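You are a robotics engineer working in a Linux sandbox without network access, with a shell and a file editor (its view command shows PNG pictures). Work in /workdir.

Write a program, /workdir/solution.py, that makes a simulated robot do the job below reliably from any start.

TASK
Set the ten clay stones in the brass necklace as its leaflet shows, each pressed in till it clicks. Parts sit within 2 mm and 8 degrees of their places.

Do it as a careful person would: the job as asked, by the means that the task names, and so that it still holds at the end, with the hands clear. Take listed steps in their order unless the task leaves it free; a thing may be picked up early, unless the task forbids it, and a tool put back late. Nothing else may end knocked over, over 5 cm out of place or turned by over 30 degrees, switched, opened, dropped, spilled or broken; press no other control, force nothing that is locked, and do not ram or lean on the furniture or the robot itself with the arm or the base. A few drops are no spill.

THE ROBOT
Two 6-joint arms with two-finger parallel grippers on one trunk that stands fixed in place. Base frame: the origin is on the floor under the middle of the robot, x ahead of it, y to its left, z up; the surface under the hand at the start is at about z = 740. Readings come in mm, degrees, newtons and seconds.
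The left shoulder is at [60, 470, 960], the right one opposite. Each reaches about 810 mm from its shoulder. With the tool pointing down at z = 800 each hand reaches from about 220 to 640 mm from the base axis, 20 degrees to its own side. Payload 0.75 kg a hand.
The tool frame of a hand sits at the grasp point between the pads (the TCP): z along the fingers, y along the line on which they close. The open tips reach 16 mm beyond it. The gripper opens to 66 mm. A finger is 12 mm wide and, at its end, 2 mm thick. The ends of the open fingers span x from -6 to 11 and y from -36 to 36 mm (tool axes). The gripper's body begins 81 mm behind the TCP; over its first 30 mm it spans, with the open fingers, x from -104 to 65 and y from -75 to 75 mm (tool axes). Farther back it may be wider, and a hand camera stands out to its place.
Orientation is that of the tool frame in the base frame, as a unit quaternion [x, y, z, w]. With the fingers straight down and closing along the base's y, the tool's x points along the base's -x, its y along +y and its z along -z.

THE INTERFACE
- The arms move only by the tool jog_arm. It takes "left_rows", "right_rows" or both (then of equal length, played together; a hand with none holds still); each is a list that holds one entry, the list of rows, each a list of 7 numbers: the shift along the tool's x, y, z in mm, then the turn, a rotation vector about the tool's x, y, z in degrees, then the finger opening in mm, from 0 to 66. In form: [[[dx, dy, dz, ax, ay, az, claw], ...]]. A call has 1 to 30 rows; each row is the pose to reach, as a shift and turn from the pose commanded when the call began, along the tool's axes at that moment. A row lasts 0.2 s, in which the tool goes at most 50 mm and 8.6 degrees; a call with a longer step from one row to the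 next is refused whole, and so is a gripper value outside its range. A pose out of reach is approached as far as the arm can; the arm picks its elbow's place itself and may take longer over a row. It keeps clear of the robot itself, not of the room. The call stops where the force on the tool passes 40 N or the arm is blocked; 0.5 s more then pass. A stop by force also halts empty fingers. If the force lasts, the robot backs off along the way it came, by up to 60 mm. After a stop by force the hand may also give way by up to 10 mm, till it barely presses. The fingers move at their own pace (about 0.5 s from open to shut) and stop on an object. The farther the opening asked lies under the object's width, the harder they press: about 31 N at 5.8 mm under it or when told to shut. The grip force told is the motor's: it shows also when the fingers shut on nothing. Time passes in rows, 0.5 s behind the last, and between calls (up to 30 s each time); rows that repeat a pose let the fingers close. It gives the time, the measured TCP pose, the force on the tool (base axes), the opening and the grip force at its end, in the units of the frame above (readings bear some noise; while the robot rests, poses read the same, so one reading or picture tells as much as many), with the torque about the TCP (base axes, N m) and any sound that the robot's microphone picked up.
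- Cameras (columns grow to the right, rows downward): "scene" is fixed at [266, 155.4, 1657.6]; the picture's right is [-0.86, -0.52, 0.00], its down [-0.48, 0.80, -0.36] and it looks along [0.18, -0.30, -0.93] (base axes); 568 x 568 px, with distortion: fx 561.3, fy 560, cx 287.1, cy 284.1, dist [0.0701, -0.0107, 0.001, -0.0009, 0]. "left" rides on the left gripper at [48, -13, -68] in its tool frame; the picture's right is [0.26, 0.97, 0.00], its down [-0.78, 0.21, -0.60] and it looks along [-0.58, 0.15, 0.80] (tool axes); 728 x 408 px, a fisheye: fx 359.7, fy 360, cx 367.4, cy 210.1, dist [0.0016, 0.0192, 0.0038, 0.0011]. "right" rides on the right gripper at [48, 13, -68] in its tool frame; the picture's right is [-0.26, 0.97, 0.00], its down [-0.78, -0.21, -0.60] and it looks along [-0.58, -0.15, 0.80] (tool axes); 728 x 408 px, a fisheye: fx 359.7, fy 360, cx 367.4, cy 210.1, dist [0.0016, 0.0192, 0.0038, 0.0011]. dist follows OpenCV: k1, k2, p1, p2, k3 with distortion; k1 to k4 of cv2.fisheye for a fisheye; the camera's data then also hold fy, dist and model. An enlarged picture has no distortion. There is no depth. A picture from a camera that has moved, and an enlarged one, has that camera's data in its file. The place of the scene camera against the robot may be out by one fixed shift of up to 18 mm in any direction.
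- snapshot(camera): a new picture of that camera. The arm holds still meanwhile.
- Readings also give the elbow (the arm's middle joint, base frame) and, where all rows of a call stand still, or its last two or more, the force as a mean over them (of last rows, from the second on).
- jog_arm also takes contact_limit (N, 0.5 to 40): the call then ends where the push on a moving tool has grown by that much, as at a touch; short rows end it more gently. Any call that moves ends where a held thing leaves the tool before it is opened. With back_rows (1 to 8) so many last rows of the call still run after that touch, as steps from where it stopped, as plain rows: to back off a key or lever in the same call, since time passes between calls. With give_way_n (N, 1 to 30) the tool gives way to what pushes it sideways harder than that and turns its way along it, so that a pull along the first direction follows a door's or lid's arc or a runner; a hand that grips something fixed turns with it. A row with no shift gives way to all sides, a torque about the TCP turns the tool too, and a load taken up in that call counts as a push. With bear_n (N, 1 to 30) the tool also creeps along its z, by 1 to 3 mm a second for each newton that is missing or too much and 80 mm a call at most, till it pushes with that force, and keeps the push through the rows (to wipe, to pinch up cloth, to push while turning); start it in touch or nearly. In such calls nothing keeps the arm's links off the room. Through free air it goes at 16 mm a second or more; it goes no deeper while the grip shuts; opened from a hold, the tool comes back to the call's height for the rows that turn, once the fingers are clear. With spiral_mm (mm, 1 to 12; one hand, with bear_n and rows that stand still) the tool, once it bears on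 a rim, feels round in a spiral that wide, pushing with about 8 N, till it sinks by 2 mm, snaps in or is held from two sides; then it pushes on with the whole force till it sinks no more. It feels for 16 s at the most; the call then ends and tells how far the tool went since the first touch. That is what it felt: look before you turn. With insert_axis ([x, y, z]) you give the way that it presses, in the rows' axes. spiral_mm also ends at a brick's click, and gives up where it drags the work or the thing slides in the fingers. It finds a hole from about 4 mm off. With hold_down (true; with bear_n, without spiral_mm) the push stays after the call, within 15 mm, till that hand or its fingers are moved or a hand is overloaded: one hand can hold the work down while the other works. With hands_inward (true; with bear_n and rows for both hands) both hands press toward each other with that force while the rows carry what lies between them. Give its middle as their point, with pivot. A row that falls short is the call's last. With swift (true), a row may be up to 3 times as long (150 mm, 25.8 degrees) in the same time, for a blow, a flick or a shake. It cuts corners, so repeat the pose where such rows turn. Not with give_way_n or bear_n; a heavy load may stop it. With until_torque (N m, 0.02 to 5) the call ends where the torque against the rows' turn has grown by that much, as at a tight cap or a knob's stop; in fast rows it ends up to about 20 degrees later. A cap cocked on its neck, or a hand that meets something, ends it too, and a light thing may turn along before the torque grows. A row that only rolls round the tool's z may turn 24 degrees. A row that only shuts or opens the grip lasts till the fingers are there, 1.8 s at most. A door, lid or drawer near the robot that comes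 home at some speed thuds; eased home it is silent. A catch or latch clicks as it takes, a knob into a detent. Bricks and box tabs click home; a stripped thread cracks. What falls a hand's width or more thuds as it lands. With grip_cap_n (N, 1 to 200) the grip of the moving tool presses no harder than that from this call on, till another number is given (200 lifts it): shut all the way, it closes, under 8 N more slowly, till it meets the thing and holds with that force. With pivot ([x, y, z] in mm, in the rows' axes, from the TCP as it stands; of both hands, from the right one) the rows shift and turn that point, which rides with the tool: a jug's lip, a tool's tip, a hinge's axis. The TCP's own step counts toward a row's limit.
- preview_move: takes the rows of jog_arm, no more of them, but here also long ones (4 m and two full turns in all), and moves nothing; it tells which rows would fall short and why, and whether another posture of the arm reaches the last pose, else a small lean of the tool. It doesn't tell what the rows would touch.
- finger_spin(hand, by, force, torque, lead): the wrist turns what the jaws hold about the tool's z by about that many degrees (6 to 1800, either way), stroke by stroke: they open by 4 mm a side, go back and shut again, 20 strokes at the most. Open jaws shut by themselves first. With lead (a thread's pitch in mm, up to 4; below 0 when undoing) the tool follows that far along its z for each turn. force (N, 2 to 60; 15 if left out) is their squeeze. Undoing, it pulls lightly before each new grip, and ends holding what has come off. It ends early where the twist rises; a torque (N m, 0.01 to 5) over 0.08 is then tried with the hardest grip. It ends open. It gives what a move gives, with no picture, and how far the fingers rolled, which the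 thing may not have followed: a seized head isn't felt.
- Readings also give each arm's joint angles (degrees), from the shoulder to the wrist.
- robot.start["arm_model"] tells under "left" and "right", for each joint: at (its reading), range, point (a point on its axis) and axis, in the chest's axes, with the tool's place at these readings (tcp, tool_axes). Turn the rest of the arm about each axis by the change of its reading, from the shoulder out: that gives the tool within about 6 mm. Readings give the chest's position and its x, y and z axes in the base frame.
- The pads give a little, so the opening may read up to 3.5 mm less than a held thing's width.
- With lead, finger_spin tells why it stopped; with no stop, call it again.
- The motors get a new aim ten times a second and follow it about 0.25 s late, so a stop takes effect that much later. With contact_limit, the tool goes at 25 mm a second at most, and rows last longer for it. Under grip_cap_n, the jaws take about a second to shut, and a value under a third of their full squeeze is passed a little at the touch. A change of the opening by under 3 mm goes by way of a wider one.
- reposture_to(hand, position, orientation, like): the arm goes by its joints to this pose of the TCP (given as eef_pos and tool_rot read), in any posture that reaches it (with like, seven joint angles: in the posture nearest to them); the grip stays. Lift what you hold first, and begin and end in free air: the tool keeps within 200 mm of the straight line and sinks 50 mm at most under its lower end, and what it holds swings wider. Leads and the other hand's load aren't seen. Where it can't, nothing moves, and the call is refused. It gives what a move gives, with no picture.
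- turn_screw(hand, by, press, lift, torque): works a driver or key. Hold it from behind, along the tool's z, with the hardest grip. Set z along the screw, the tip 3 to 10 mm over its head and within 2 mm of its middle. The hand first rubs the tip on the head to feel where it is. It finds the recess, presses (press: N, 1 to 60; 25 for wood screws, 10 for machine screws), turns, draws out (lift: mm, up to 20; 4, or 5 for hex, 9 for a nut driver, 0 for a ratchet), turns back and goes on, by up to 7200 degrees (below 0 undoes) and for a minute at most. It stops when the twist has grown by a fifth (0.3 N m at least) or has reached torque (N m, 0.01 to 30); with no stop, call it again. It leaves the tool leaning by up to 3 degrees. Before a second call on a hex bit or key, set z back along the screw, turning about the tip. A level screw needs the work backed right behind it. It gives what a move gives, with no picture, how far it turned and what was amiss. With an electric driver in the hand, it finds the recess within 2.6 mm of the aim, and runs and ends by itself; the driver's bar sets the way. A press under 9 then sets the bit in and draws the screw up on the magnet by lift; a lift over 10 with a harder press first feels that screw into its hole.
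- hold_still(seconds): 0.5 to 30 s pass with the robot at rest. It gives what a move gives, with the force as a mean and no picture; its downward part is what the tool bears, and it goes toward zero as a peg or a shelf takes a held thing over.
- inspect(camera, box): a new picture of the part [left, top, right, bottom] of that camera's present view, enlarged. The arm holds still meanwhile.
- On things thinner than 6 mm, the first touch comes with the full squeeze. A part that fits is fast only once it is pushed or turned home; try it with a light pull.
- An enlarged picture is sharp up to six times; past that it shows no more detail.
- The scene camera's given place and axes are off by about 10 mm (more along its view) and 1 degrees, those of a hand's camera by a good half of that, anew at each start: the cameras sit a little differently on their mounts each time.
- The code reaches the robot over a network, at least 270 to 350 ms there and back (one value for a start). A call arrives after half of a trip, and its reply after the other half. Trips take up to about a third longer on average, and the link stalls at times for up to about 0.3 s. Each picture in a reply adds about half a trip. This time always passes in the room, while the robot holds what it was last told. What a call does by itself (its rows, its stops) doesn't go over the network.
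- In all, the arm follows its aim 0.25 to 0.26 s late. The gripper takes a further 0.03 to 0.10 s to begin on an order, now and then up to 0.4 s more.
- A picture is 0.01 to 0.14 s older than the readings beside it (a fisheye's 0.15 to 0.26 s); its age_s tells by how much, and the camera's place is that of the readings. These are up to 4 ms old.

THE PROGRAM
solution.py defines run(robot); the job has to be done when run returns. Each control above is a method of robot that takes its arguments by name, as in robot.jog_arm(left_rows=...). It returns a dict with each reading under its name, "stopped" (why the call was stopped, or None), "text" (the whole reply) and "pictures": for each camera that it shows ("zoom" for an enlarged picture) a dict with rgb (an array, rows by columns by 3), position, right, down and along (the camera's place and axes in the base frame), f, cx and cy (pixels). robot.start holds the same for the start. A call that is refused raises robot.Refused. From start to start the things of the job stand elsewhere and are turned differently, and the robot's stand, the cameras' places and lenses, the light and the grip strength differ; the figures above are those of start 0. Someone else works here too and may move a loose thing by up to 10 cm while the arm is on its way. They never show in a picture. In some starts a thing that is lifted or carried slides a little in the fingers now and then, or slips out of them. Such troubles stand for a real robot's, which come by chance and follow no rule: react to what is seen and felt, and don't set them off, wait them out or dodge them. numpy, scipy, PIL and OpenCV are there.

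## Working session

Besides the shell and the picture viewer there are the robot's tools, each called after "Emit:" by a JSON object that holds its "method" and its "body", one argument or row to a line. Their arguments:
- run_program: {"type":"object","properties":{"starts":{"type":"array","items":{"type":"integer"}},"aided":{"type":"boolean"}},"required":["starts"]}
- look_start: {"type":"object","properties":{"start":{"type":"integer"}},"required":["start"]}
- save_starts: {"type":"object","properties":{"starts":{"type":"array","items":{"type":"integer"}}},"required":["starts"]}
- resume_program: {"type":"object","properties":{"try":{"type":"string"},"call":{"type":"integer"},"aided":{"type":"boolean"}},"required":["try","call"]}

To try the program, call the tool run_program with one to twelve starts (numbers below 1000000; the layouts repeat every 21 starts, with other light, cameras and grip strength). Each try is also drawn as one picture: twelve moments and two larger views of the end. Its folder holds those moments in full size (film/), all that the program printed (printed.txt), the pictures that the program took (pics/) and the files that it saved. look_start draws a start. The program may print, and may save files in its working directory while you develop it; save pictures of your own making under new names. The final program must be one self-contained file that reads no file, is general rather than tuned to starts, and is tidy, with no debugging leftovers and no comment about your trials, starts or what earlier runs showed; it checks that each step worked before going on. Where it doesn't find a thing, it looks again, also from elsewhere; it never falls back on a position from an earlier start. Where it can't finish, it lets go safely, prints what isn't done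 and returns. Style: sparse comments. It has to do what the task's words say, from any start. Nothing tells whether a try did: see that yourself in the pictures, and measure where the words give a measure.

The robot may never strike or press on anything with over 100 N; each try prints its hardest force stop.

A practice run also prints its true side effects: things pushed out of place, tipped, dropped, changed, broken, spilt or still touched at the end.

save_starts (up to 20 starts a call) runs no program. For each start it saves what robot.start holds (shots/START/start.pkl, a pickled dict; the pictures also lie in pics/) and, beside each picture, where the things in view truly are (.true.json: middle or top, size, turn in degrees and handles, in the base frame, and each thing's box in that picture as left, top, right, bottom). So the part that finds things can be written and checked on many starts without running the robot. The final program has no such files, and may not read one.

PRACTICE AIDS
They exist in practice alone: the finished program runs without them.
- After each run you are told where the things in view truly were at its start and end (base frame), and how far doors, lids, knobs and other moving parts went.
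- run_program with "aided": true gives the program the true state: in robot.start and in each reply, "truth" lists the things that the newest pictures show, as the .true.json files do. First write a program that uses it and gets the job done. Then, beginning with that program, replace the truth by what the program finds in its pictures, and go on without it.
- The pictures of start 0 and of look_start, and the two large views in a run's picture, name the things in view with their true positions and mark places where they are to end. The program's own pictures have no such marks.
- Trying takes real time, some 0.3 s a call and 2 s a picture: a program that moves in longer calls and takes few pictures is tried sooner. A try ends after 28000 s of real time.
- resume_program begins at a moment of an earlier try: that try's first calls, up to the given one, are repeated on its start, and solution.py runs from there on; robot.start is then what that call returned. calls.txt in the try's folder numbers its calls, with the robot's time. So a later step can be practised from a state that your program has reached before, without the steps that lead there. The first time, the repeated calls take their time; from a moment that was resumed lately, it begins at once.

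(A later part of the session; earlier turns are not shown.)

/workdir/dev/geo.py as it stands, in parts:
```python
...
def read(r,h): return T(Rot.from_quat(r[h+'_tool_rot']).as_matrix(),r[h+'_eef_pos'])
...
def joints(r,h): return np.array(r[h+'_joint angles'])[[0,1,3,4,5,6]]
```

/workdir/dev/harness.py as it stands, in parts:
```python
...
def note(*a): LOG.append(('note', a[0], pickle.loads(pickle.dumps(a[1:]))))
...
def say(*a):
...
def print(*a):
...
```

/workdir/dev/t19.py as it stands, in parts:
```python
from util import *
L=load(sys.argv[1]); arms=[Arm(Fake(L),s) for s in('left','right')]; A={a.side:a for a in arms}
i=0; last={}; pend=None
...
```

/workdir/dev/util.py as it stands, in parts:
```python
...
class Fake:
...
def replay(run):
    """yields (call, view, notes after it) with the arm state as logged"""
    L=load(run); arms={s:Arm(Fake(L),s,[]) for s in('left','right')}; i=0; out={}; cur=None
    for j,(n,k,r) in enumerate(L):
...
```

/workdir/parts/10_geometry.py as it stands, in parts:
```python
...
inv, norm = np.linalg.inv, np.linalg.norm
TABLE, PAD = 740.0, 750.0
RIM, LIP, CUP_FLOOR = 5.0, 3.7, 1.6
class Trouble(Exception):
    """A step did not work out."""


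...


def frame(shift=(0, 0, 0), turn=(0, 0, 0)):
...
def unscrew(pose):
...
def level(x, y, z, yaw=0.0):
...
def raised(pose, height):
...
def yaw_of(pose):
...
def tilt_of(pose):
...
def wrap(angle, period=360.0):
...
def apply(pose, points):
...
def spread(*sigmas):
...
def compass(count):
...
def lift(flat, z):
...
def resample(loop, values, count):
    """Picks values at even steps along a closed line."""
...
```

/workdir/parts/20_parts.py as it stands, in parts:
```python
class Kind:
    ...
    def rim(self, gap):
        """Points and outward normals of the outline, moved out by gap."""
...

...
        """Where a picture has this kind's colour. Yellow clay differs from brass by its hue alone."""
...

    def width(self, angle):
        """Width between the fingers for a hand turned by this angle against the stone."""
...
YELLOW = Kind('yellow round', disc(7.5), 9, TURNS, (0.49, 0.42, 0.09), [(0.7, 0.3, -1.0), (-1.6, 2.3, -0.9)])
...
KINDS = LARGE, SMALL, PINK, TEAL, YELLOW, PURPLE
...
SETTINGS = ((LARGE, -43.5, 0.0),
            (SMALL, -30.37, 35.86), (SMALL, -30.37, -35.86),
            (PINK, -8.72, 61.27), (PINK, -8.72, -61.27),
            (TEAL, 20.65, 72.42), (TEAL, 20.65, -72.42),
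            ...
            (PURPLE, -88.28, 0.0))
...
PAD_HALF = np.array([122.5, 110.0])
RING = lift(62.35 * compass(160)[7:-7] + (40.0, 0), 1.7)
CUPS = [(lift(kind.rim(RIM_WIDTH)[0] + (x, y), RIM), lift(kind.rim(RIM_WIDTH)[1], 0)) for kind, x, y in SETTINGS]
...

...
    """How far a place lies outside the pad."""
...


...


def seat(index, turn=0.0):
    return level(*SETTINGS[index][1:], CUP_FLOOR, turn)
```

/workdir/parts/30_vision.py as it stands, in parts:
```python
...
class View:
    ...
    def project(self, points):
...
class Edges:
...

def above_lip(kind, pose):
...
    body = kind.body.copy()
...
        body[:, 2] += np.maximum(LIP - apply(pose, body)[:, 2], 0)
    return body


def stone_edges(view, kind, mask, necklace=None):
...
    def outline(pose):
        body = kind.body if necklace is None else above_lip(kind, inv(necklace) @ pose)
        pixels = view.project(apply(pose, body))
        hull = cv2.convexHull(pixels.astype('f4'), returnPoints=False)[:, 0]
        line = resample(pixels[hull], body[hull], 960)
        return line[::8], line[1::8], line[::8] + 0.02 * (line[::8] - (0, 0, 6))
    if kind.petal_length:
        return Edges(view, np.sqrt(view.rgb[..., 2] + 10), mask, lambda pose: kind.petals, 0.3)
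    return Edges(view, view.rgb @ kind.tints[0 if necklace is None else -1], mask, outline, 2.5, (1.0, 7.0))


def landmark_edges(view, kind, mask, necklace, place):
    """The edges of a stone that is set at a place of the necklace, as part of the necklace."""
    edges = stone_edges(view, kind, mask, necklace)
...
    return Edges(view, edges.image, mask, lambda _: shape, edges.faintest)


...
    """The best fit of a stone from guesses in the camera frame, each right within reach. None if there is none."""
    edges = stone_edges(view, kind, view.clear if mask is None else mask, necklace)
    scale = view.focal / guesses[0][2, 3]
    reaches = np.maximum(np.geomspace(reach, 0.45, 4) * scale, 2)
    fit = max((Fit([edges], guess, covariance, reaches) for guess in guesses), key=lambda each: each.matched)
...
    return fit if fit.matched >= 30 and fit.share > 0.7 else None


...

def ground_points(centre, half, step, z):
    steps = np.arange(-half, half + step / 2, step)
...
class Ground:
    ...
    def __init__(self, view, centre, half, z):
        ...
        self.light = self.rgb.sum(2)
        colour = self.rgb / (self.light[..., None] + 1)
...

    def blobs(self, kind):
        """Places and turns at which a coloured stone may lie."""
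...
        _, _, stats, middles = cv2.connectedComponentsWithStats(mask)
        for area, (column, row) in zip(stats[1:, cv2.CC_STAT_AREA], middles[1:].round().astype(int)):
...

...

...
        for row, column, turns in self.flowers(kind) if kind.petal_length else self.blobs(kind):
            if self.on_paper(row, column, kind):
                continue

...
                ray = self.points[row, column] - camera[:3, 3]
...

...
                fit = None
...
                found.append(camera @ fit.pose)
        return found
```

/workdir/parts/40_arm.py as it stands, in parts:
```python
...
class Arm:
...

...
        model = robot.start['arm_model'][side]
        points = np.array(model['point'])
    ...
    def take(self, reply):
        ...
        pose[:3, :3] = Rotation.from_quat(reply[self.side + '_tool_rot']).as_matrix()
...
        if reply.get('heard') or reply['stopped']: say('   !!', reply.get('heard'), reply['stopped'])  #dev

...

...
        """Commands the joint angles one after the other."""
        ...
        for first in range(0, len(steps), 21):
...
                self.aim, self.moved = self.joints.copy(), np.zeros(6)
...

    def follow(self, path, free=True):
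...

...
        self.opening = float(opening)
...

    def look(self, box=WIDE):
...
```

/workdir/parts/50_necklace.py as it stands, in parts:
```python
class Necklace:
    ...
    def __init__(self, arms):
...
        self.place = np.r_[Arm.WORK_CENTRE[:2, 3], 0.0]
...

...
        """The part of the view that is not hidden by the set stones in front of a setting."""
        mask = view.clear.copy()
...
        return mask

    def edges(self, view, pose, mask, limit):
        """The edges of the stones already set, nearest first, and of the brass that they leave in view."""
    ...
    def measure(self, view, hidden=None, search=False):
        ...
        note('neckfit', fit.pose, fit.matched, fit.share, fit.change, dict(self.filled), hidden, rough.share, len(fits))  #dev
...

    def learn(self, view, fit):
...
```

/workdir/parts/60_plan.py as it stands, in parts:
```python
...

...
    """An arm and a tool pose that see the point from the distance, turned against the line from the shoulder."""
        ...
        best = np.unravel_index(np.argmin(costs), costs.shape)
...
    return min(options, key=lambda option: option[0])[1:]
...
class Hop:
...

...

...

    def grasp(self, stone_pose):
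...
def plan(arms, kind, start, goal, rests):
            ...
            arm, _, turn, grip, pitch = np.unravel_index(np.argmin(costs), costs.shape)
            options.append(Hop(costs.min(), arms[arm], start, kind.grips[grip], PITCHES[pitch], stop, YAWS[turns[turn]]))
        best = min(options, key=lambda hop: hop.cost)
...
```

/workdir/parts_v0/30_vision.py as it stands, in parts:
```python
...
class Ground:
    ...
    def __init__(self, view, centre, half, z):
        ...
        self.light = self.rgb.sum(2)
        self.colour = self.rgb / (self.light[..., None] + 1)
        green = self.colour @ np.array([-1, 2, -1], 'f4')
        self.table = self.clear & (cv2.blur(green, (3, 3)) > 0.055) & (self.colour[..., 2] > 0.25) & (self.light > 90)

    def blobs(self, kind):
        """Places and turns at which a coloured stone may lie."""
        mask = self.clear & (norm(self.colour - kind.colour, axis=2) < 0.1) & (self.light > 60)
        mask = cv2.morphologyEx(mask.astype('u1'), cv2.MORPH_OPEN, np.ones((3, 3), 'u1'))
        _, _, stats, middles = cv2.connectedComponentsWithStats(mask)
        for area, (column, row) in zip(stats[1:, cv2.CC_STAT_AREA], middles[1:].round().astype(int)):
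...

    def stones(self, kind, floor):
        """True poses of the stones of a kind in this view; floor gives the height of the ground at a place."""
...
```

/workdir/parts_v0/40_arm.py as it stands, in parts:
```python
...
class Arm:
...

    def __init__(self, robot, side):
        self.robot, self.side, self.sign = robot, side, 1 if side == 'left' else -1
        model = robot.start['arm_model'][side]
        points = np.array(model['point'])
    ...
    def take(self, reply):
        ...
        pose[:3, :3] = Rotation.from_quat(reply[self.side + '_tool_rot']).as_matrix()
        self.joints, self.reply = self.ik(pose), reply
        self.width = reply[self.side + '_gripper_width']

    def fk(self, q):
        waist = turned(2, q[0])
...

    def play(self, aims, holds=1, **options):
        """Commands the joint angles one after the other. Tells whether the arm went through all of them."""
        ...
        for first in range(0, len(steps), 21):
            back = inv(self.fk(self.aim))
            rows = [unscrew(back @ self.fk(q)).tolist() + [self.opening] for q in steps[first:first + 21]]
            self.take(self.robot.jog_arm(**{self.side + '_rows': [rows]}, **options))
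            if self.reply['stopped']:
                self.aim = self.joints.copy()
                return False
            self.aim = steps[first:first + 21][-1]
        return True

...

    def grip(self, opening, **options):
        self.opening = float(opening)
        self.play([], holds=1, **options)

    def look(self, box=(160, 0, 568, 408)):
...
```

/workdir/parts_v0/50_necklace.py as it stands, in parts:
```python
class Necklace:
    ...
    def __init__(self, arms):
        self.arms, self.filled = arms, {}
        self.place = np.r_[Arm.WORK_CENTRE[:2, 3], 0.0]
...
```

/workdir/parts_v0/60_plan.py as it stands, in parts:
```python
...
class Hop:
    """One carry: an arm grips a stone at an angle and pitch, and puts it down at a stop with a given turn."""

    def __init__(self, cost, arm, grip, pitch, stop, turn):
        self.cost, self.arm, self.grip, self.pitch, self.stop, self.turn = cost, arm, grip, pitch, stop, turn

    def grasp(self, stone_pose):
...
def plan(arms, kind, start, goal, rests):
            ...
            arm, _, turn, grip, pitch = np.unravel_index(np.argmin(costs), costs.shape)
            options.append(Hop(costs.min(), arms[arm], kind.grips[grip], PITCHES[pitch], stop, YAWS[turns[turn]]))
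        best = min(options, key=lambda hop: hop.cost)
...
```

```bash
cd /workdir; python3 - <<'E'
def sub(p,pairs):
    s=open(p).read()
    for a,b in pairs:
        assert s.count(a)==1,(p,a,s.count(a))
        s=s.replace(a,b)
    open(p,'w').write(s)

sub('parts/20_parts.py',[("""    def width(self, angle):""","""    def shows(self, rgb):
        \"\"\"Where a picture has this kind's colour. Yellow clay differs from brass by its hue alone.\"\"\"
        red, green, blue = np.moveaxis(rgb, -1, 0)
        light = red + green + blue
        alike = (norm(rgb / (light[..., None] + 1) - self.colour, axis=-1) < 0.1) & (light > 60)
        return alike & (abs(green - blue - 0.835 * (red - blue)) < 0.075 * (red - blue)) if self is YELLOW else alike

    def width(self, angle):"""),
("""RIM_WIDTH, FOOT, WIRE = 2.42, 0.4, 1.55
""","""RIM_WIDTH, FOOT, WIRE, STONE_HEIGHT = 2.42, 0.4, 1.55, 10.4
PAD_HALF = np.array([122.5, 110.0])
"""),
("""def seat(index, turn=0.0):""","""def off_pad(pad, place):
    \"\"\"How far a place lies outside the pad.\"\"\"
    return (abs(apply(inv(pad), place)[:2]) - PAD_HALF).max()


def seat(index, turn=0.0):""")])

s=open('parts/30_vision.py').read()
a=s.index("def above_lip("); b=s.index("def ground_points(")
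s=s[:a]+'''def above_lip(kind, pose):
    """The part of a stone's body that no cup hides, for its pose against the necklace."""
    body = kind.body.copy()
    if any(each is kind and norm(pose[:2, 3] - (x, y)) < 5 for each, x, y in SETTINGS):
        body[:, 2] += np.maximum(LIP - apply(pose, body)[:, 2], 0)
    return body


def stone_edges(view, kind, mask, necklace=None):
    """Petals or outline of a stone. With the necklace's pose given, the stone is seen against pad and brass."""
    def outline(pose):
        body = kind.body if necklace is None else above_lip(kind, inv(necklace) @ pose)
        pixels = view.project(apply(pose, body))
        hull = cv2.convexHull(pixels.astype('f4'), returnPoints=False)[:, 0]
        line = resample(pixels[hull], body[hull], 960)
        return line[::8], line[1::8], line[::8] + 0.02 * (line[::8] - (0, 0, 6))
    if kind.petal_length:
        return Edges(view, np.sqrt(view.rgb[..., 2] + 10), mask, lambda pose: kind.petals, 0.3)
    return Edges(view, view.rgb @ kind.tints[0 if necklace is None else -1], mask, outline, 2.5, (1.0, 7.0))


def landmark_edges(view, kind, mask, necklace, place):
    """The edges of a stone that is set at a place of the necklace, as part of the necklace."""
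    edges = stone_edges(view, kind, mask, necklace)
    shape = [apply(place, each)[::3 if kind.petal_length else 2] for each in edges.shape(necklace @ place)]
    return Edges(view, edges.image, mask, lambda _: shape, edges.faintest)


def fit_stone(view, kind, guesses, covariance, reach, necklace=None, mask=None):
    """The best fit of a stone from guesses in the camera frame, each right within reach. None if there is none."""
    edges = stone_edges(view, kind, view.clear if mask is None else mask, necklace)
    scale = view.focal / guesses[0][2, 3]
    reaches = np.maximum(np.geomspace(reach, 0.45, 4) * scale, 2)
    fit = max((Fit([edges], guess, covariance, reaches) for guess in guesses), key=lambda each: each.matched)
    note('stonefit', kind.name, fit.pose, fit.matched, fit.share, guesses[:1], necklace)  #dev
    return fit if fit.matched >= 30 and fit.share > 0.7 else None


def tipped(poses, angle):
    """The poses of a stone, upright and tipped about its middle to six sides."""
    tilts = [frame((0, 0, 5), tilt) @ frame((0, 0, -5)) for tilt in lift(np.vstack([(0, 0), angle * compass(6)]), 0)]
    return [pose @ tilt for tilt in tilts for pose in poses]


def better(plain, other):
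    """The plain fit, unless the other explains clearly more."""
    return other if other and (not plain or other.matched > 1.1 * plain.matched) else plain


'''+s[b:]
a=s.index("    def stones(self, kind, floor):")
s=s[:a]+'''    def has_colour(self, kind, pose):
        pixels = self.view.project(apply(pose, lift(0.6 * kind.outline[::12], STONE_HEIGHT)))[None]
        clear = self.view.sample(self.view.clear, pixels, cv2.INTER_NEAREST) > 0
        return kind.shows(self.view.sample(self.view.rgb, pixels))[clear].sum() > 0.55 * clear.sum()

    def stones(self, kind, pad, necklace):
        """True poses of the stones of a kind in this view. On the pad or at its edge they may lie tipped."""
        view, camera, found = self.view, self.view.camera, []
        top, reach = (11, 1.5) if kind.petal_length else (5, 3)
        for row, column, turns in self.flowers(kind) if kind.petal_length else self.blobs(kind):
            if self.on_paper(row, column, kind):
                continue

            def place(z):
                ray = self.points[row, column] - camera[:3, 3]
                return camera[:3, 3] + ray * (z + top - camera[2, 3]) / ray[2] - (0, 0, top)

            def guesses(z):
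                return [inv(camera) @ level(*place(z), turn) @ frame(-kind.middle) for turn in turns]
            outside = off_pad(pad, place(PAD))
            behind = inv(camera) @ necklace if outside < 0 else None
            fit = fit_stone(view, kind, guesses(PAD if outside < 0 else TABLE), spread(3, 3, 1.2, 0.3, 0.3, 15), reach, behind)
            if fit and (abs(fit.change[2]) > 4 or norm(fit.change[3:5]) > 3):
                fit = None
            if outside < kind.radius + 3:
                other = fit_stone(view, kind, tipped(guesses(PAD + 3), 20), spread(3, 3, 3, 7, 7, 15), reach, behind)
                fit = better(fit, other and abs(other.change[2]) < 11 and other.share > 0.78 and other)
            if fit and (kind.petal_length or self.has_colour(kind, fit.pose)):
                found.append(camera @ fit.pose)
        return found


'''
s=s.replace("""        mask = self.clear & (norm(self.colour - kind.colour, axis=2) < 0.1) & (self.light > 60)
        mask = cv2.morphologyEx(mask.astype('u1'), cv2.MORPH_OPEN, np.ones((3, 3), 'u1'))
""","""        mask = cv2.morphologyEx((self.clear & kind.shows(self.rgb)).astype('u1'), cv2.MORPH_OPEN, np.ones((3, 3), 'u1'))
""")
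s=s.replace("""        self.colour = self.rgb / (self.light[..., None] + 1)
        green = self.colour @ np.array([-1, 2, -1], 'f4')
        self.table = self.clear & (cv2.blur(green, (3, 3)) > 0.055) & (self.colour[..., 2] > 0.25) & (self.light > 90)
""","""        colour = self.rgb / (self.light[..., None] + 1)
        green = colour @ np.array([-1, 2, -1], 'f4')
        self.table = self.clear & (cv2.blur(green, (3, 3)) > 0.055) & (colour[..., 2] > 0.25) & (self.light > 90)
""")
open('parts/30_vision.py','w').write(s)

sub('parts/40_arm.py',[("""    def __init__(self, robot, side):
        self.robot, self.side, self.sign = robot, side, 1 if side == 'left' else -1
""","""    def __init__(self, robot, side, clicks):
        self.robot, self.side, self.sign, self.clicks = robot, side, 1 if side == 'left' else -1, clicks
"""),("        self.sounds = []\n",""),
("""        self.joints, self.reply = self.ik(pose), reply
        self.width = reply[self.side + '_gripper_width']
        self.sounds += re.findall('[a-z]+', reply.get('heard') or '')
""","""        self.joints, self.width = self.ik(pose), reply[self.side + '_gripper_width']
        self.clicks += re.findall('snap|pop', reply.get('heard') or '')
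        self.reply = reply  #dev
"""),
("""    def play(self, aims, holds=1, **options):""","""    def play(self, aims, holds=1):"""),
("""            back = inv(self.fk(self.aim))
            rows = [unscrew(back @ self.fk(q)).tolist() + [self.opening] for q in steps[first:first + 21]]
            self.take(self.robot.jog_arm(**{self.side + '_rows': [rows]}, **options))
            if self.reply['stopped']:
                self.aim, self.moved = self.joints.copy(), np.zeros(6)
                raise Trouble(f'the {self.side} arm was stopped: {self.reply["stopped"]}')
            self.aim = steps[first:first + 21][-1]
""","""            back, batch = inv(self.fk(self.aim)), steps[first:first + 21]
            rows = [unscrew(back @ self.fk(q)).tolist() + [self.opening] for q in batch]
            reply = self.robot.jog_arm(**{self.side + '_rows': [rows]})
            self.take(reply)
            if reply['stopped']:
                self.aim, self.moved = self.joints.copy(), np.zeros(6)
                raise Trouble(f'the {self.side} arm was stopped ({reply["stopped"]})')
            self.aim = batch[-1]
"""),
("""    def grip(self, opening, **options):
        self.opening = float(opening)
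        self.play([], holds=1, **options)
""","""    def grip(self, opening):
        self.opening = float(opening)
        self.play([])
""")])

sub('parts/50_necklace.py',[("""    def edges(self, view, pose, mask, limit):""","""    def mask(self, view, pose, index):
        \"\"\"The part of the view that is not hidden by the set stones in front of a setting.\"\"\"
        mask = view.clear.copy()
        for other, place in self.filled.items():
            if other != index and norm((pose @ place)[:3, 3]) < norm((pose @ seat(index))[:3, 3]):
                view.cover(mask, apply(pose @ place, SETTINGS[other][0].body), 0.4)
        return mask

    def edges(self, view, pose, mask, limit):"""),
("self.arms, self.filled = arms, {}","self.arms, self.filled, self.found = arms, {}, False"),
("""        return fit if fit.matched > 35 and max(rough.share, fit.share) > 0.55 else None
""","""        self.found = fit.matched > (120 if search else 35) and max(rough.share, fit.share) > 0.55
        return fit if self.found else None
""")])
E
cat > parts/70_bench.py <<'E'
PAD_EDGE = resample(*[PAD_HALF * np.array([(1, 1), (-1, 1), (-1, -1), (1, -1)])] * 2, 200)
BRASS = np.vstack([RING] + [cup for cup, _ in CUPS])
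SURVEY = ((-90, 225), (100, 225))
WIDER_SURVEY = ((-160, 70), (160, 70), (0, 40), (-170, 200), (170, 200), (0, 200), (-120, 330), (120, 330), (0, 330))
SPARE_STANDS = ((340, 30), (340, -30), (260, 60), (260, -60), (380, 0))


class Stone:
    def __init__(self, kind, pose):
        self.kind, self.pose, self.jammed = kind, pose, False

    @property
    def place(self):
        return apply(self.pose, self.kind.middle)

    def seen_at(self, pose):
        turn = yaw_of(self.pose) - yaw_of(pose)
        self.pose = pose @ level(0, 0, 0, turn - wrap(turn, self.kind.period))


class Bench:
    """What is known about the things on the table, and the looking that keeps it up to date."""

    def __init__(self, robot):
        self.clicks = []
        self.arms = [Arm(robot, side, self.clicks) for side in ('left', 'right')]
        self.necklace = Necklace(self.arms)
        self.pad, self.loose, self.last_place, self.busy = None, [], {}, self.arms[1]

    def park(self):
        self.busy.travel(tool_pose((300, 430 * self.busy.sign, 900), -20 * self.busy.sign), PAD + 90)

    def use(self, arm):
        if self.busy is not arm:
            self.park()
        self.busy = arm
        return arm

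    def prepare(self):
        """Calibrates both arms on their fingers and on the necklace, and looks for the stones."""
        for arm in self.arms:
            self.use(arm)
            for shift in (0, 50, -50):
                arm.travel(tool_pose((370 + shift, 290 * arm.sign - 65, 880), -10 * arm.sign + shift))
                if arm.find_mount():
                    break
            else:
                raise Trouble(f'the {arm.side} fingers were not found in their camera')
            self.find_necklace(((305, 0), (210, -40), (210, 45)))
            if self.pad is None:
                self.pad = self.necklace.pose
            self.survey([(x, y * arm.sign) for x, y in SURVEY], lambda: len(self.loose) >= len(SETTINGS), arms=[arm])

    def view_necklace(self, distance, turn, held=None):
        """Looks for the necklace from a stand, past the body of a held stone. Gives the view and the fit."""
        arm = self.busy
        arm.travel(vantage([arm], self.necklace.pose[:3, 3], distance, turn)[1])
        view = arm.look()
        fit = self.necklace.measure(view, held, search=True)
        say('necklace', arm.side, fit and (fit.matched, round(fit.share, 2)), self.necklace.place)  #dev
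        if fit:
            self.necklace.learn(view, fit)
            for each in self.arms:
                each.fence = (self.necklace.pose if self.pad is None else self.pad)[0, 3] + 132
        return view, fit

    def find_necklace(self, stands, held=None):
        """Measures the necklace from as many stands (distance, turn) as given, with more stands to spare."""
        wanted = len(stands)
        for stand in stands + SPARE_STANDS:
            wanted -= bool(self.view_necklace(*stand, held)[1])
            if not wanted:
                return
        raise Trouble('the necklace was not found')

    def is_set(self, kind, pose):
        place = (inv(self.necklace.pose) @ pose)[:2, 3]
        return any(SETTINGS[index][0] is kind and norm(place - spot[:2, 3]) < kind.radius
                   for index, spot in self.necklace.filled.items())

    def note_stones(self, view, centre, half):
        """Enters the loose stones that the view shows around a place in the list, and gives them."""
        ground, seen = Ground(view, centre, half, TABLE + 6), []
        for kind in KINDS:
            if all(index in self.necklace.filled for index in settings_for(kind)):
                continue
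            for pose in ground.stones(kind, self.pad, self.necklace.pose):
                if self.is_set(kind, pose):
                    continue
                known = [stone for stone in self.loose
                         if stone.kind is kind and norm((stone.pose - pose)[:2, 3]) < kind.radius + 6]
                if not known:
                    known = [Stone(kind, pose)]
                    self.loose += known
                known[0].seen_at(pose)
                seen.append(known[0])
        say('stones', [(s.kind.name[:5], *np.r_[s.pose[:3, 3], yaw_of(s.pose), tilt_of(s.pose)].round(1).tolist()) for s in seen])  #dev
        return seen

    def forget(self, stone):
        self.loose.remove(stone)
        self.last_place[stone.kind] = stone.place

    def survey(self, places, done, distance=280, turn=0.0, arms=None):
        """Looks at places, given against the pad, until done."""
        for place in places:
            if done():
                break
            point = apply(self.pad, (*place, TABLE - PAD))
            arm, pose = vantage(arms or self.arms, point, distance, turn, self.busy)
            self.use(arm).opening = 62.0
            arm.travel(pose)
            self.note_stones(arm.look(), point, 0.82 * distance)

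    def stones(self, kind, wanted):
        """The loose stones of a kind. Where too few are known, it looks for more, first where one was lost."""
        def known():
            return [stone for stone in self.loose if stone.kind is kind]

        def enough():
            return len(known()) >= wanted
        places = np.array([(x, y * side) for side in (1, -1) for x, y in SURVEY + WIDER_SURVEY], float)
        if kind in self.last_place:
            lost = apply(inv(self.pad), self.last_place.pop(kind))[:2]
            for distance, turn in ((190, 0), (280, 0), (190, 60), (190, -60)):
                self.survey([lost], enough, distance, turn)
            places = places[np.argsort(norm(places - lost, axis=1))]
        self.survey(places, enough)
        self.survey(places, known, turn=60.0)
        return known()

    def obstacles(self, stone, height):
        """Outline points of what the fingers could meet when they hold the stone with its underside at a height."""
        necklace = self.necklace.pose
        bodies = [(each.kind, each.pose) for each in self.loose if each is not stone]
        bodies += [(SETTINGS[index][0], necklace @ spot) for index, spot in self.necklace.filled.items()]
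        points = [apply(pose, lift(kind.outline[::10], 0)) for kind, pose in bodies]
        if height < PAD - 4:
            points.append(apply(self.pad, lift(PAD_EDGE, 0)))
        elif height < PAD + 1.5:
            points.append(apply(necklace, BRASS))
        return np.vstack(points + [np.zeros((0, 3))])[:, :2]


E
cat > parts/80_job.py <<'E'
RESTS = ((-88, 66), (-88, -66), (30, 0))
ATTEMPTS = 8


def clearance(room, most):
    """How far each finger stands off a stone that has so much room beside it."""
    return float(np.clip((room - 4) / 1.6, 2.5, most))


class Setter:
    """Carries one stone after the other to its setting and presses it in."""

    def __init__(self, bench):
        self.bench, self.necklace = bench, bench.necklace
        self.stone, self.hop, self.held, self.grip_width, self.clarity = None, None, None, 0.0, 0.0

    @property
    def arm(self):
        return self.bench.busy

    def stop(self, stone, pose, setting=None):
        return Stop(self.bench.arms, stone.kind, pose, self.bench.obstacles(stone, pose[2, 3]), setting)

    def rests(self, stone):
        """Free places on the pad, where the stone can be put down and gripped anew."""
        taken = self.bench.obstacles(stone, PAD)
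        poses = [self.bench.pad @ level(x, y, 0) for x, y in RESTS]
        return [self.stop(stone, pose) for pose in poses if norm(taken - pose[:2, 3], axis=1).min() > stone.kind.radius + 2]

    def route(self, stone, index):
        """The stone's first hop toward the setting."""
        goal = self.stop(stone, self.necklace.pose @ seat(index), index)
        return plan(self.bench.arms, stone.kind, self.stop(stone, stone.pose), goal, self.rests(stone))

    def against_seat(self, stone, index):
        return inv(self.necklace.pose @ seat(index)) @ stone.pose

    def in_cup(self, stone, index):
        offset = self.against_seat(stone, index)
        return (norm(offset[:2, 3]) < 2 and offset[2, 3] < 3.8 and tilt_of(offset) < 12
                and abs(wrap(yaw_of(offset), stone.kind.period)) < 5)

    def choose(self, indices):
        """The stone and the setting to do next, among the settings of one step."""
        kind = SETTINGS[indices[0]][0]
        stones = self.bench.stones(kind, len(indices))
        if not stones:
            raise Lost(f'no {kind.name} stone was found')
        for stone in stones:
            for index in indices:
                if norm(self.against_seat(stone, index)[:2, 3]) < 2 * kind.radius:
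                    return stone, index
        hops = [[self.route(stone, index) for index in indices] for stone in stones]
        costs = np.array([[hop.cost for hop in row] for row in hops])
        row, column = min(zip(*linear_sum_assignment(costs)),
                          key=lambda pair: (hops[pair[0]][pair[1]].arm is not self.arm, costs[pair]))
        return stones[row], indices[column]

    def lose(self, stone, reason):
        self.bench.forget(stone)
        raise Trouble(f'the {stone.kind.name} stone {reason}')

    def hover(self, stone, index, height):
        """Brings the hand that suits the stone's way above it."""
        hop = self.hop = self.route(stone, index)
        say('hop', stone.kind.name, index, hop.arm.side, 'cost %.1f' % hop.cost, hop.grip, hop.pitch, hop.turn, hop.stop.setting)  #dev
        if hop.cost >= BLOCKED:
            self.lose(stone, 'is out of reach')
        self.bench.use(hop.arm).opening = 50.0
        self.arm.travel(raised(hop.grasp(stone.pose), height))

    def approach(self, stone, index):
        """Looks at the stone from close above, until the plan for it stands."""
        for _ in range(4):
            before = stone.pose
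            self.hover(stone, index, 38)
            if stone not in self.bench.note_stones(self.arm.look(), stone.place, 110):
                self.lose(stone, 'is not where it was')
            room = self.stop(stone, stone.pose).room[self.hop.grip // 9]
            if (norm((stone.pose - before)[:2, 3]) < 8 and abs(wrap(yaw_of(stone.pose) - yaw_of(before))) < 12
                    and room > min(self.hop.start.room[self.hop.grip // 9] - 3, 14)):
                break
        return room

    def pick(self, stone, room):
        arm, kind, hop = self.arm, stone.kind, self.hop
        width = kind.width(hop.grip)
        arm.opening = width + 2 * clearance(room, 9)
        arm.move(raised(hop.grasp(stone.pose), 1.5))
        covariance = spread(3, 3, 1, 0.3, 0.3, 4) if tilt_of(stone.pose) < 4 else spread(3, 3, 2, 5, 5, 5)
        for tries in range(6):
            view = arm.look(NARROW)
            behind = inv(view.camera) @ self.necklace.pose if off_pad(self.bench.pad, stone.place) < 0 else None
            fit = fit_stone(view, kind, [inv(view.camera) @ stone.pose], covariance, 3, behind)
            if not fit:
                self.lose(stone, 'is not between the fingers')
            goal = hop.grasp(view.camera @ fit.pose)
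            miss = unscrew(inv(goal) @ arm.pose)
            height = arm.pose[2, 3] - goal[2, 3]
            say('pick', fit.matched, round(fit.share, 2), fit.change, 'miss', miss, 'h %.1f' % height)  #dev
            if (-1.3 - 0.1 * tries < height < 0.9 + 0.3 * tries and abs(miss[0]) < 1.7 + 0.25 * tries
                    and abs(miss[1]) < 2.5 and abs(miss[5]) < 4.6):
                break
            arm.nudge(goal, (4, 0, 16))
        else:
            raise Trouble(f'the fingers did not get round the {kind.name} stone')
        arm.grip(0)
        say('width', arm.width, width)  #dev
        if not width - 4.5 < arm.width < width + 2:
            raise Trouble(f'the grip on the {kind.name} stone failed')
        in_hand = arm.mount @ fit.pose
        across = apply(in_hand, lift(kind.outline, 5))[:, 1]
        self.held = inv(arm.mount) @ frame((0, -(across.min() + across.max()) / 2, 0)) @ in_hand
        self.stone, self.grip_width = stone, arm.width

    def holding(self):
        return self.held is not None and self.arm.width > self.grip_width - 4

    def carry(self, spot):
        """Holds the stone above a spot, given against the necklace."""
        goal = self.necklace.pose @ raised(spot, 24) @ inv(self.arm.mount @ self.held)
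        self.arm.travel(goal, goal[2, 3])

    def see_held(self, view, afresh):
        """Measures the stone in the fingers afresh, or follows it only where it has slid."""
        kind, behind = self.stone.kind, inv(view.camera) @ self.necklace.pose
        if not self.holding():
            raise Trouble(f'the {kind.name} stone has left the fingers')
        fit = fit_stone(view, kind, [self.held], spread(0.8, 0.8, 0.6, 1, 1, 2), 1.5, behind)
        if not fit or fit.share < (0.85 if afresh else self.clarity - 0.1):
            guesses = tipped([self.held], 12) + [self.held @ frame(shift) for shift in 2.5 * np.vstack([np.eye(3), -np.eye(3)])]
            fit = better(fit, fit_stone(view, kind, guesses, spread(2, 2, 2, 5, 5, 5), 3, behind))
        say('held', fit and (fit.matched, round(fit.share, 2), unscrew(inv(self.held) @ fit.pose)))  #dev
        if afresh and not fit:
            raise Trouble(f'the {kind.name} stone was not seen in the fingers')
        if afresh:
            self.held, self.clarity = fit.pose, fit.share
        elif fit and fit.share > self.clarity - 0.1 and norm(apply(fit.pose - self.held, kind.body), axis=1).max() > 1:
            say('SLID')  #dev
            self.held = fit.pose

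    def sight(self, spot, afresh=False, free=True):
        """The held stone's pose against a spot of the necklace. None where the necklace is not seen."""
        view = self.arm.look(MIDDLE)
        self.see_held(view, afresh)
        fit = self.necklace.measure(view, apply(self.held, self.stone.kind.body))
        if not fit:
            return None
        if free:
            self.necklace.learn(view, fit)
        offset = inv(fit.pose @ spot) @ self.held
        say('rel', unscrew(offset), 'neck', fit.matched, round(fit.share, 2), fit.change)  #dev
        return offset

    def steer(self, offset, height, free=True):
        arm = self.arm
        in_hand = arm.mount @ self.held
        arm.nudge(arm.pose @ in_hand @ inv(offset) @ frame((0, 0, height)) @ inv(in_hand), in_hand[:3, 3], free)

    def enter(self, spot):
        """Lines the held stone up over the cup and lowers it. True once it is inside the rim."""
        offset = self.sight(spot, afresh=True)
        for tries in range(8):
            if offset is None:
                return False
            if offset[2, 3] < 10.5 and norm(offset[:2, 3]) < 0.65 + 0.13 * tries and norm(unscrew(offset)[3:]) < 2 + 0.3 * tries:
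                break
            self.steer(offset, np.clip(offset[2, 3], 7, 8.5), free=offset[2, 3] > 5.5)
            offset = self.sight(spot, free=offset[2, 3] > 5.5)
        for _ in range(4):
            if offset is None or norm(offset[:2, 3]) > 4:
                return False
            if offset[2, 3] < (4.2 if norm(offset[:2, 3]) < 1.1 else 3.6):
                return True
            self.steer(offset, 2.3, free=False)
            offset = self.sight(spot, free=False)
        return offset is not None and offset[2, 3] < 4.6 and norm(offset[:2, 3]) < 1.5

    def insert(self, spot):
        self.carry(spot)
        for _ in range(3):
            if self.enter(spot):
                return
            self.arm.move(raised(self.arm.pose, 12))
            self.necklace.loosen(1, 0.7)
            if not self.necklace.found:
                self.necklace.loosen(60, 15)
                self.bench.find_necklace(((280, 0),), apply(self.held, self.stone.kind.body))
                self.carry(spot)
        raise Trouble(f'the {self.stone.kind.name} stone did not enter its setting')

    def release(self):
        arm, stone, hop = self.arm, self.stone, self.hop
        stone.pose, stone.jammed = arm.pose @ arm.mount @ self.held, False
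        self.held = None
        arm.grip(stone.kind.width(hop.grip) + 2 * clearance(hop.stop.room[(hop.turn + hop.grip) // 9 % len(YAWS)], 7))
        arm.move(raised(arm.pose, 16))

    def set_down(self):
        """Puts the held stone on the table or the pad, where its hop ends."""
        target = self.hop.stop.pose @ level(0, 0, 0, self.hop.turn)
        self.carry(inv(self.necklace.pose) @ target)
        for tries in range(5):
            view = self.arm.look(NARROW)
            self.see_held(view, not tries and self.clarity == 0)
            offset = inv(target) @ view.camera @ self.held
            say('down', unscrew(offset))  #dev
            if offset[2, 3] < 1.5:
                break
            self.steer(offset, 0, free=False)
        self.release()
        self.stone.pose = target

    def examine(self, stone, index):
        """Looks at a stone that lies at its setting. Gives the seat's pose as this arm sees it."""
        kind = stone.kind
        self.necklace.loosen(1, 0.7)
        view = self.arm.look(MIDDLE)
        guess = inv(view.camera) @ stone.pose
        necklace = self.necklace.measure(view, apply(guess, kind.body))
        if not necklace:
            raise Trouble('the setting was not seen')
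        self.necklace.learn(view, necklace)
        turn = yaw_of(self.against_seat(stone, index))
        spot = necklace.pose @ seat(index, turn - wrap(turn, kind.period))
        mask = self.necklace.mask(view, necklace.pose, index)
        fit = fit_stone(view, kind, [spot @ frame((0, 0, z)) for z in (0.5, 2)], spread(0.5, 0.5, 1.2, 2, 2, 2), 1.5, necklace.pose, mask)
        if not fit or fit.share < 0.85:
            fit = better(fit, fit_stone(view, kind, tipped([guess], 12), spread(2, 2, 2, 5, 5, 5), 3, necklace.pose, mask))
        say('seated', fit and (fit.matched, round(fit.share, 2), unscrew(inv(spot) @ fit.pose)), 'neck', necklace.matched, round(necklace.share, 2), necklace.change)  #dev
        if not fit:
            self.lose(stone, 'is not at its setting')
        stone.pose = self.necklace.pose @ inv(necklace.pose) @ fit.pose
        if not self.in_cup(stone, index):
            raise Trouble(f'the {kind.name} stone lies askew on its setting')
        return view.camera @ spot

    def press(self, stone, index):
        """Presses on the stone with the closed fingertips until it clicks."""
        arm, clicks = self.arm, self.bench.clicks
        top = apply(self.examine(stone, index), stone.kind.middle + (0, 0, STONE_HEIGHT))
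        tip = np.array([3.65 - 4.9 * np.clip(arm.pose[2, 0] / 0.05, -1, 1), 0, 16])
        before = len(clicks)
        arm.grip(0)
        arm.nudge(frame(top - apply(arm.pose, tip)) @ arm.pose, tip, free=False)
        for force in (8, 6, 6):
            arm.lean(force, tip)
            say('press', force, arm.reply[arm.side + '_wrist_force'], apply(arm.pose, tip) - top)  #dev
            if clicks[before:][-1:] == ['snap']:
                break
        arm.move(raised(arm.pose, 20))
        self.necklace.loosen(1, 0.7)
        if clicks[before:][-1:] != ['snap']:
            arm.grip(44)
            self.examine(stone, index)
            if self.against_seat(stone, index)[2, 3] > 0.8 and clicks.count('snap') - clicks.count('pop') <= len(self.necklace.filled):
                stone.jammed = True
                raise Trouble(f'the {stone.kind.name} stone did not click')
        turn = yaw_of(self.against_seat(stone, index))
        self.necklace.filled[index] = seat(index, turn if stone.kind.petal_length else 0)
        self.bench.loose.remove(stone)
        say('SET', index, clicks[before:])  #dev

    def set_stone(self, stone, index):
        if self.in_cup(stone, index) and not stone.jammed:
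            self.hover(stone, index, 18)
            return self.press(stone, index)
        for _ in range(4):
            self.clarity = 0.0
            self.pick(stone, self.approach(stone, index))
            if self.hop.stop.setting is not None:
                self.insert(level(*SETTINGS[index][1:], 0, self.hop.turn))
                self.release()
                return self.press(stone, index)
            self.set_down()
        raise Trouble(f'the {stone.kind.name} stone could not be turned for its setting')

    def clear_hand(self):
        """Puts down a stone that is still held, notes where a lost one fell, and lifts the open hand."""
        arm, stone, hop = self.arm, self.stone, self.hop
        if self.holding():
            arm.move(raised(arm.pose, 15))
            stops = [hop.start] if hop.start.pose[2, 3] < PAD - 6 else self.rests(stone) or [hop.start]
            self.hop = hop.redirected(self.bench.arms, stops)
            return self.set_down()
        if self.held is not None:
            stone.pose, self.held = arm.pose @ arm.mount @ self.held, None
            self.bench.forget(stone)
        elif arm.opening == 0 and arm.width > 3:
            arm.grip(min(arm.width + 8, 66))
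        arm.move(raised(arm.pose, 30))

    def do_step(self, kind):
        failures, troubled = 0, False
        while indices := [index for index in settings_for(kind) if index not in self.necklace.filled]:
            try:
                if troubled:
                    self.clear_hand()
                if not self.necklace.found:
                    self.arm.opening = 62.0
                    self.necklace.loosen(60, 15)
                    self.bench.find_necklace(((300, 0), (210, 40)))
                troubled = False
                self.set_stone(*self.choose(indices))
            except Trouble as trouble:
                failures, troubled = failures + 1, True
                if failures == ATTEMPTS or isinstance(trouble, Lost):
                    raise
                print(f'Trying again: {trouble}.')

    def review(self, by_ear):
        """Looks the necklace over. Stones that may not sit fast count as loose again. True if there are none."""
        filled, clicks = self.necklace.filled, self.bench.clicks
        doubtful = set(filled)
        self.arm.opening = 62.0
        for stand in ((270, 0), (230, 45), (230, -45)) + SPARE_STANDS:
            view, necklace = self.bench.view_necklace(*stand)
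            for index in list(doubtful) if necklace else []:
                fit = fit_stone(view, SETTINGS[index][0], [necklace.pose @ filled[index]], spread(0.5, 0.5, 0.7, 1, 1, 2), 1.5,
                                necklace.pose, self.necklace.mask(view, necklace.pose, index))
                say('review', index, fit and (fit.matched, round(fit.share, 2), fit.change))  #dev
                if fit and norm(fit.change[:3]) < 2:
                    doubtful.remove(index)
            if not doubtful:
                break
        if by_ear and clicks.count('snap') - clicks.count('pop') < len(filled):
            doubtful = set(filled)
        for index in doubtful:
            self.bench.loose.append(Stone(SETTINGS[index][0], self.necklace.pose @ filled.pop(index)))
        return not doubtful


def run(robot):
    bench = Bench(robot)
    setter = Setter(bench)
    try:
        bench.prepare()
        for last in (False, False, True):
            for kind in KINDS:
                setter.do_step(kind)
            if last or setter.review(by_ear=True):
                break
    except (Trouble, robot.Refused) as trouble:
        print(f'Stopped: {trouble}.')
    for _ in range(3):
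        try:
            setter.clear_hand()
            bench.park()
            break
        except (Trouble, robot.Refused) as trouble:
            print(f'While leaving: {trouble}.')
    missing = [kind.name for index, (kind, _, _) in enumerate(SETTINGS) if index not in bench.necklace.filled]
    print('Not set: ' + ', '.join(missing) + '.' if missing else 'All ten stones are set.')
E
python3 - <<'E'
def sub(p,pairs):
    s=open(p).read()
    for a,b in pairs:
        assert s.count(a)==1,(p,a,s.count(a))
        s=s.replace(a,b)
    open(p,'w').write(s)
sub('/workdir/parts/10_geometry.py',[('''    """A step did not work out."""
''','''    """A step did not work out."""


class Lost(Trouble):
    """A stone is nowhere to be seen."""
''')])
sub('/workdir/parts/20_parts.py',[("def seat(index, turn=0.0):","""def settings_for(kind):
    return [index for index, (each, _, _) in enumerate(SETTINGS) if each is kind]


def seat(index, turn=0.0):""")])
sub('/workdir/parts/60_plan.py',[("def vantage(arms, point, distance, turn=0.0):","def vantage(arms, point, distance, turn=0.0, favourite=None):"),
("options.append((costs[best], arm, poses[best]))","options.append((costs[best] - 3 * (arm is favourite), arm, poses[best]))"),
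('''    """One carry: an arm grips a stone at an angle and pitch, and puts it down at a stop with a given turn."""

    def __init__(self, cost, arm, grip, pitch, stop, turn):
        self.cost, self.arm, self.grip, self.pitch, self.stop, self.turn = cost, arm, grip, pitch, stop, turn
''','''    """One carry: an arm grips a stone at its start, at an angle and pitch, and puts it down at a stop with a given turn."""

    def __init__(self, cost, arm, start, grip, pitch, stop, turn):
        self.cost, self.arm, self.start, self.grip, self.pitch = cost, arm, start, grip, pitch
        self.stop, self.turn = stop, turn

    def redirected(self, arms, stops):
        """The hop that takes the stone, as it is held, to the handiest of other stops."""
        costs = np.array([stop.costs[arms.index(self.arm), :, list(PITCHES).index(self.pitch)] for stop in stops])
        stop, yaw = np.unravel_index(np.argmin(costs), costs.shape)
        return Hop(costs.min(), self.arm, self.start, self.grip, self.pitch, stops[stop], (YAWS[yaw] - self.grip) % 360)
'''),
("Hop(costs.min(), arms[arm], kind.grips[grip]","Hop(costs.min(), arms[arm], start, kind.grips[grip]")])
s=open('/workdir/dev/util.py').read().replace("Arm(Fake(L),s)","Arm(Fake(L),s,[])"); open('/workdir/dev/util.py','w').write(s)
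E
./build.sh dev/harness.py; python3 -m pyflakes solution.py 2>&1 | head
```

```text
python3.13: No module named pyflakes
```

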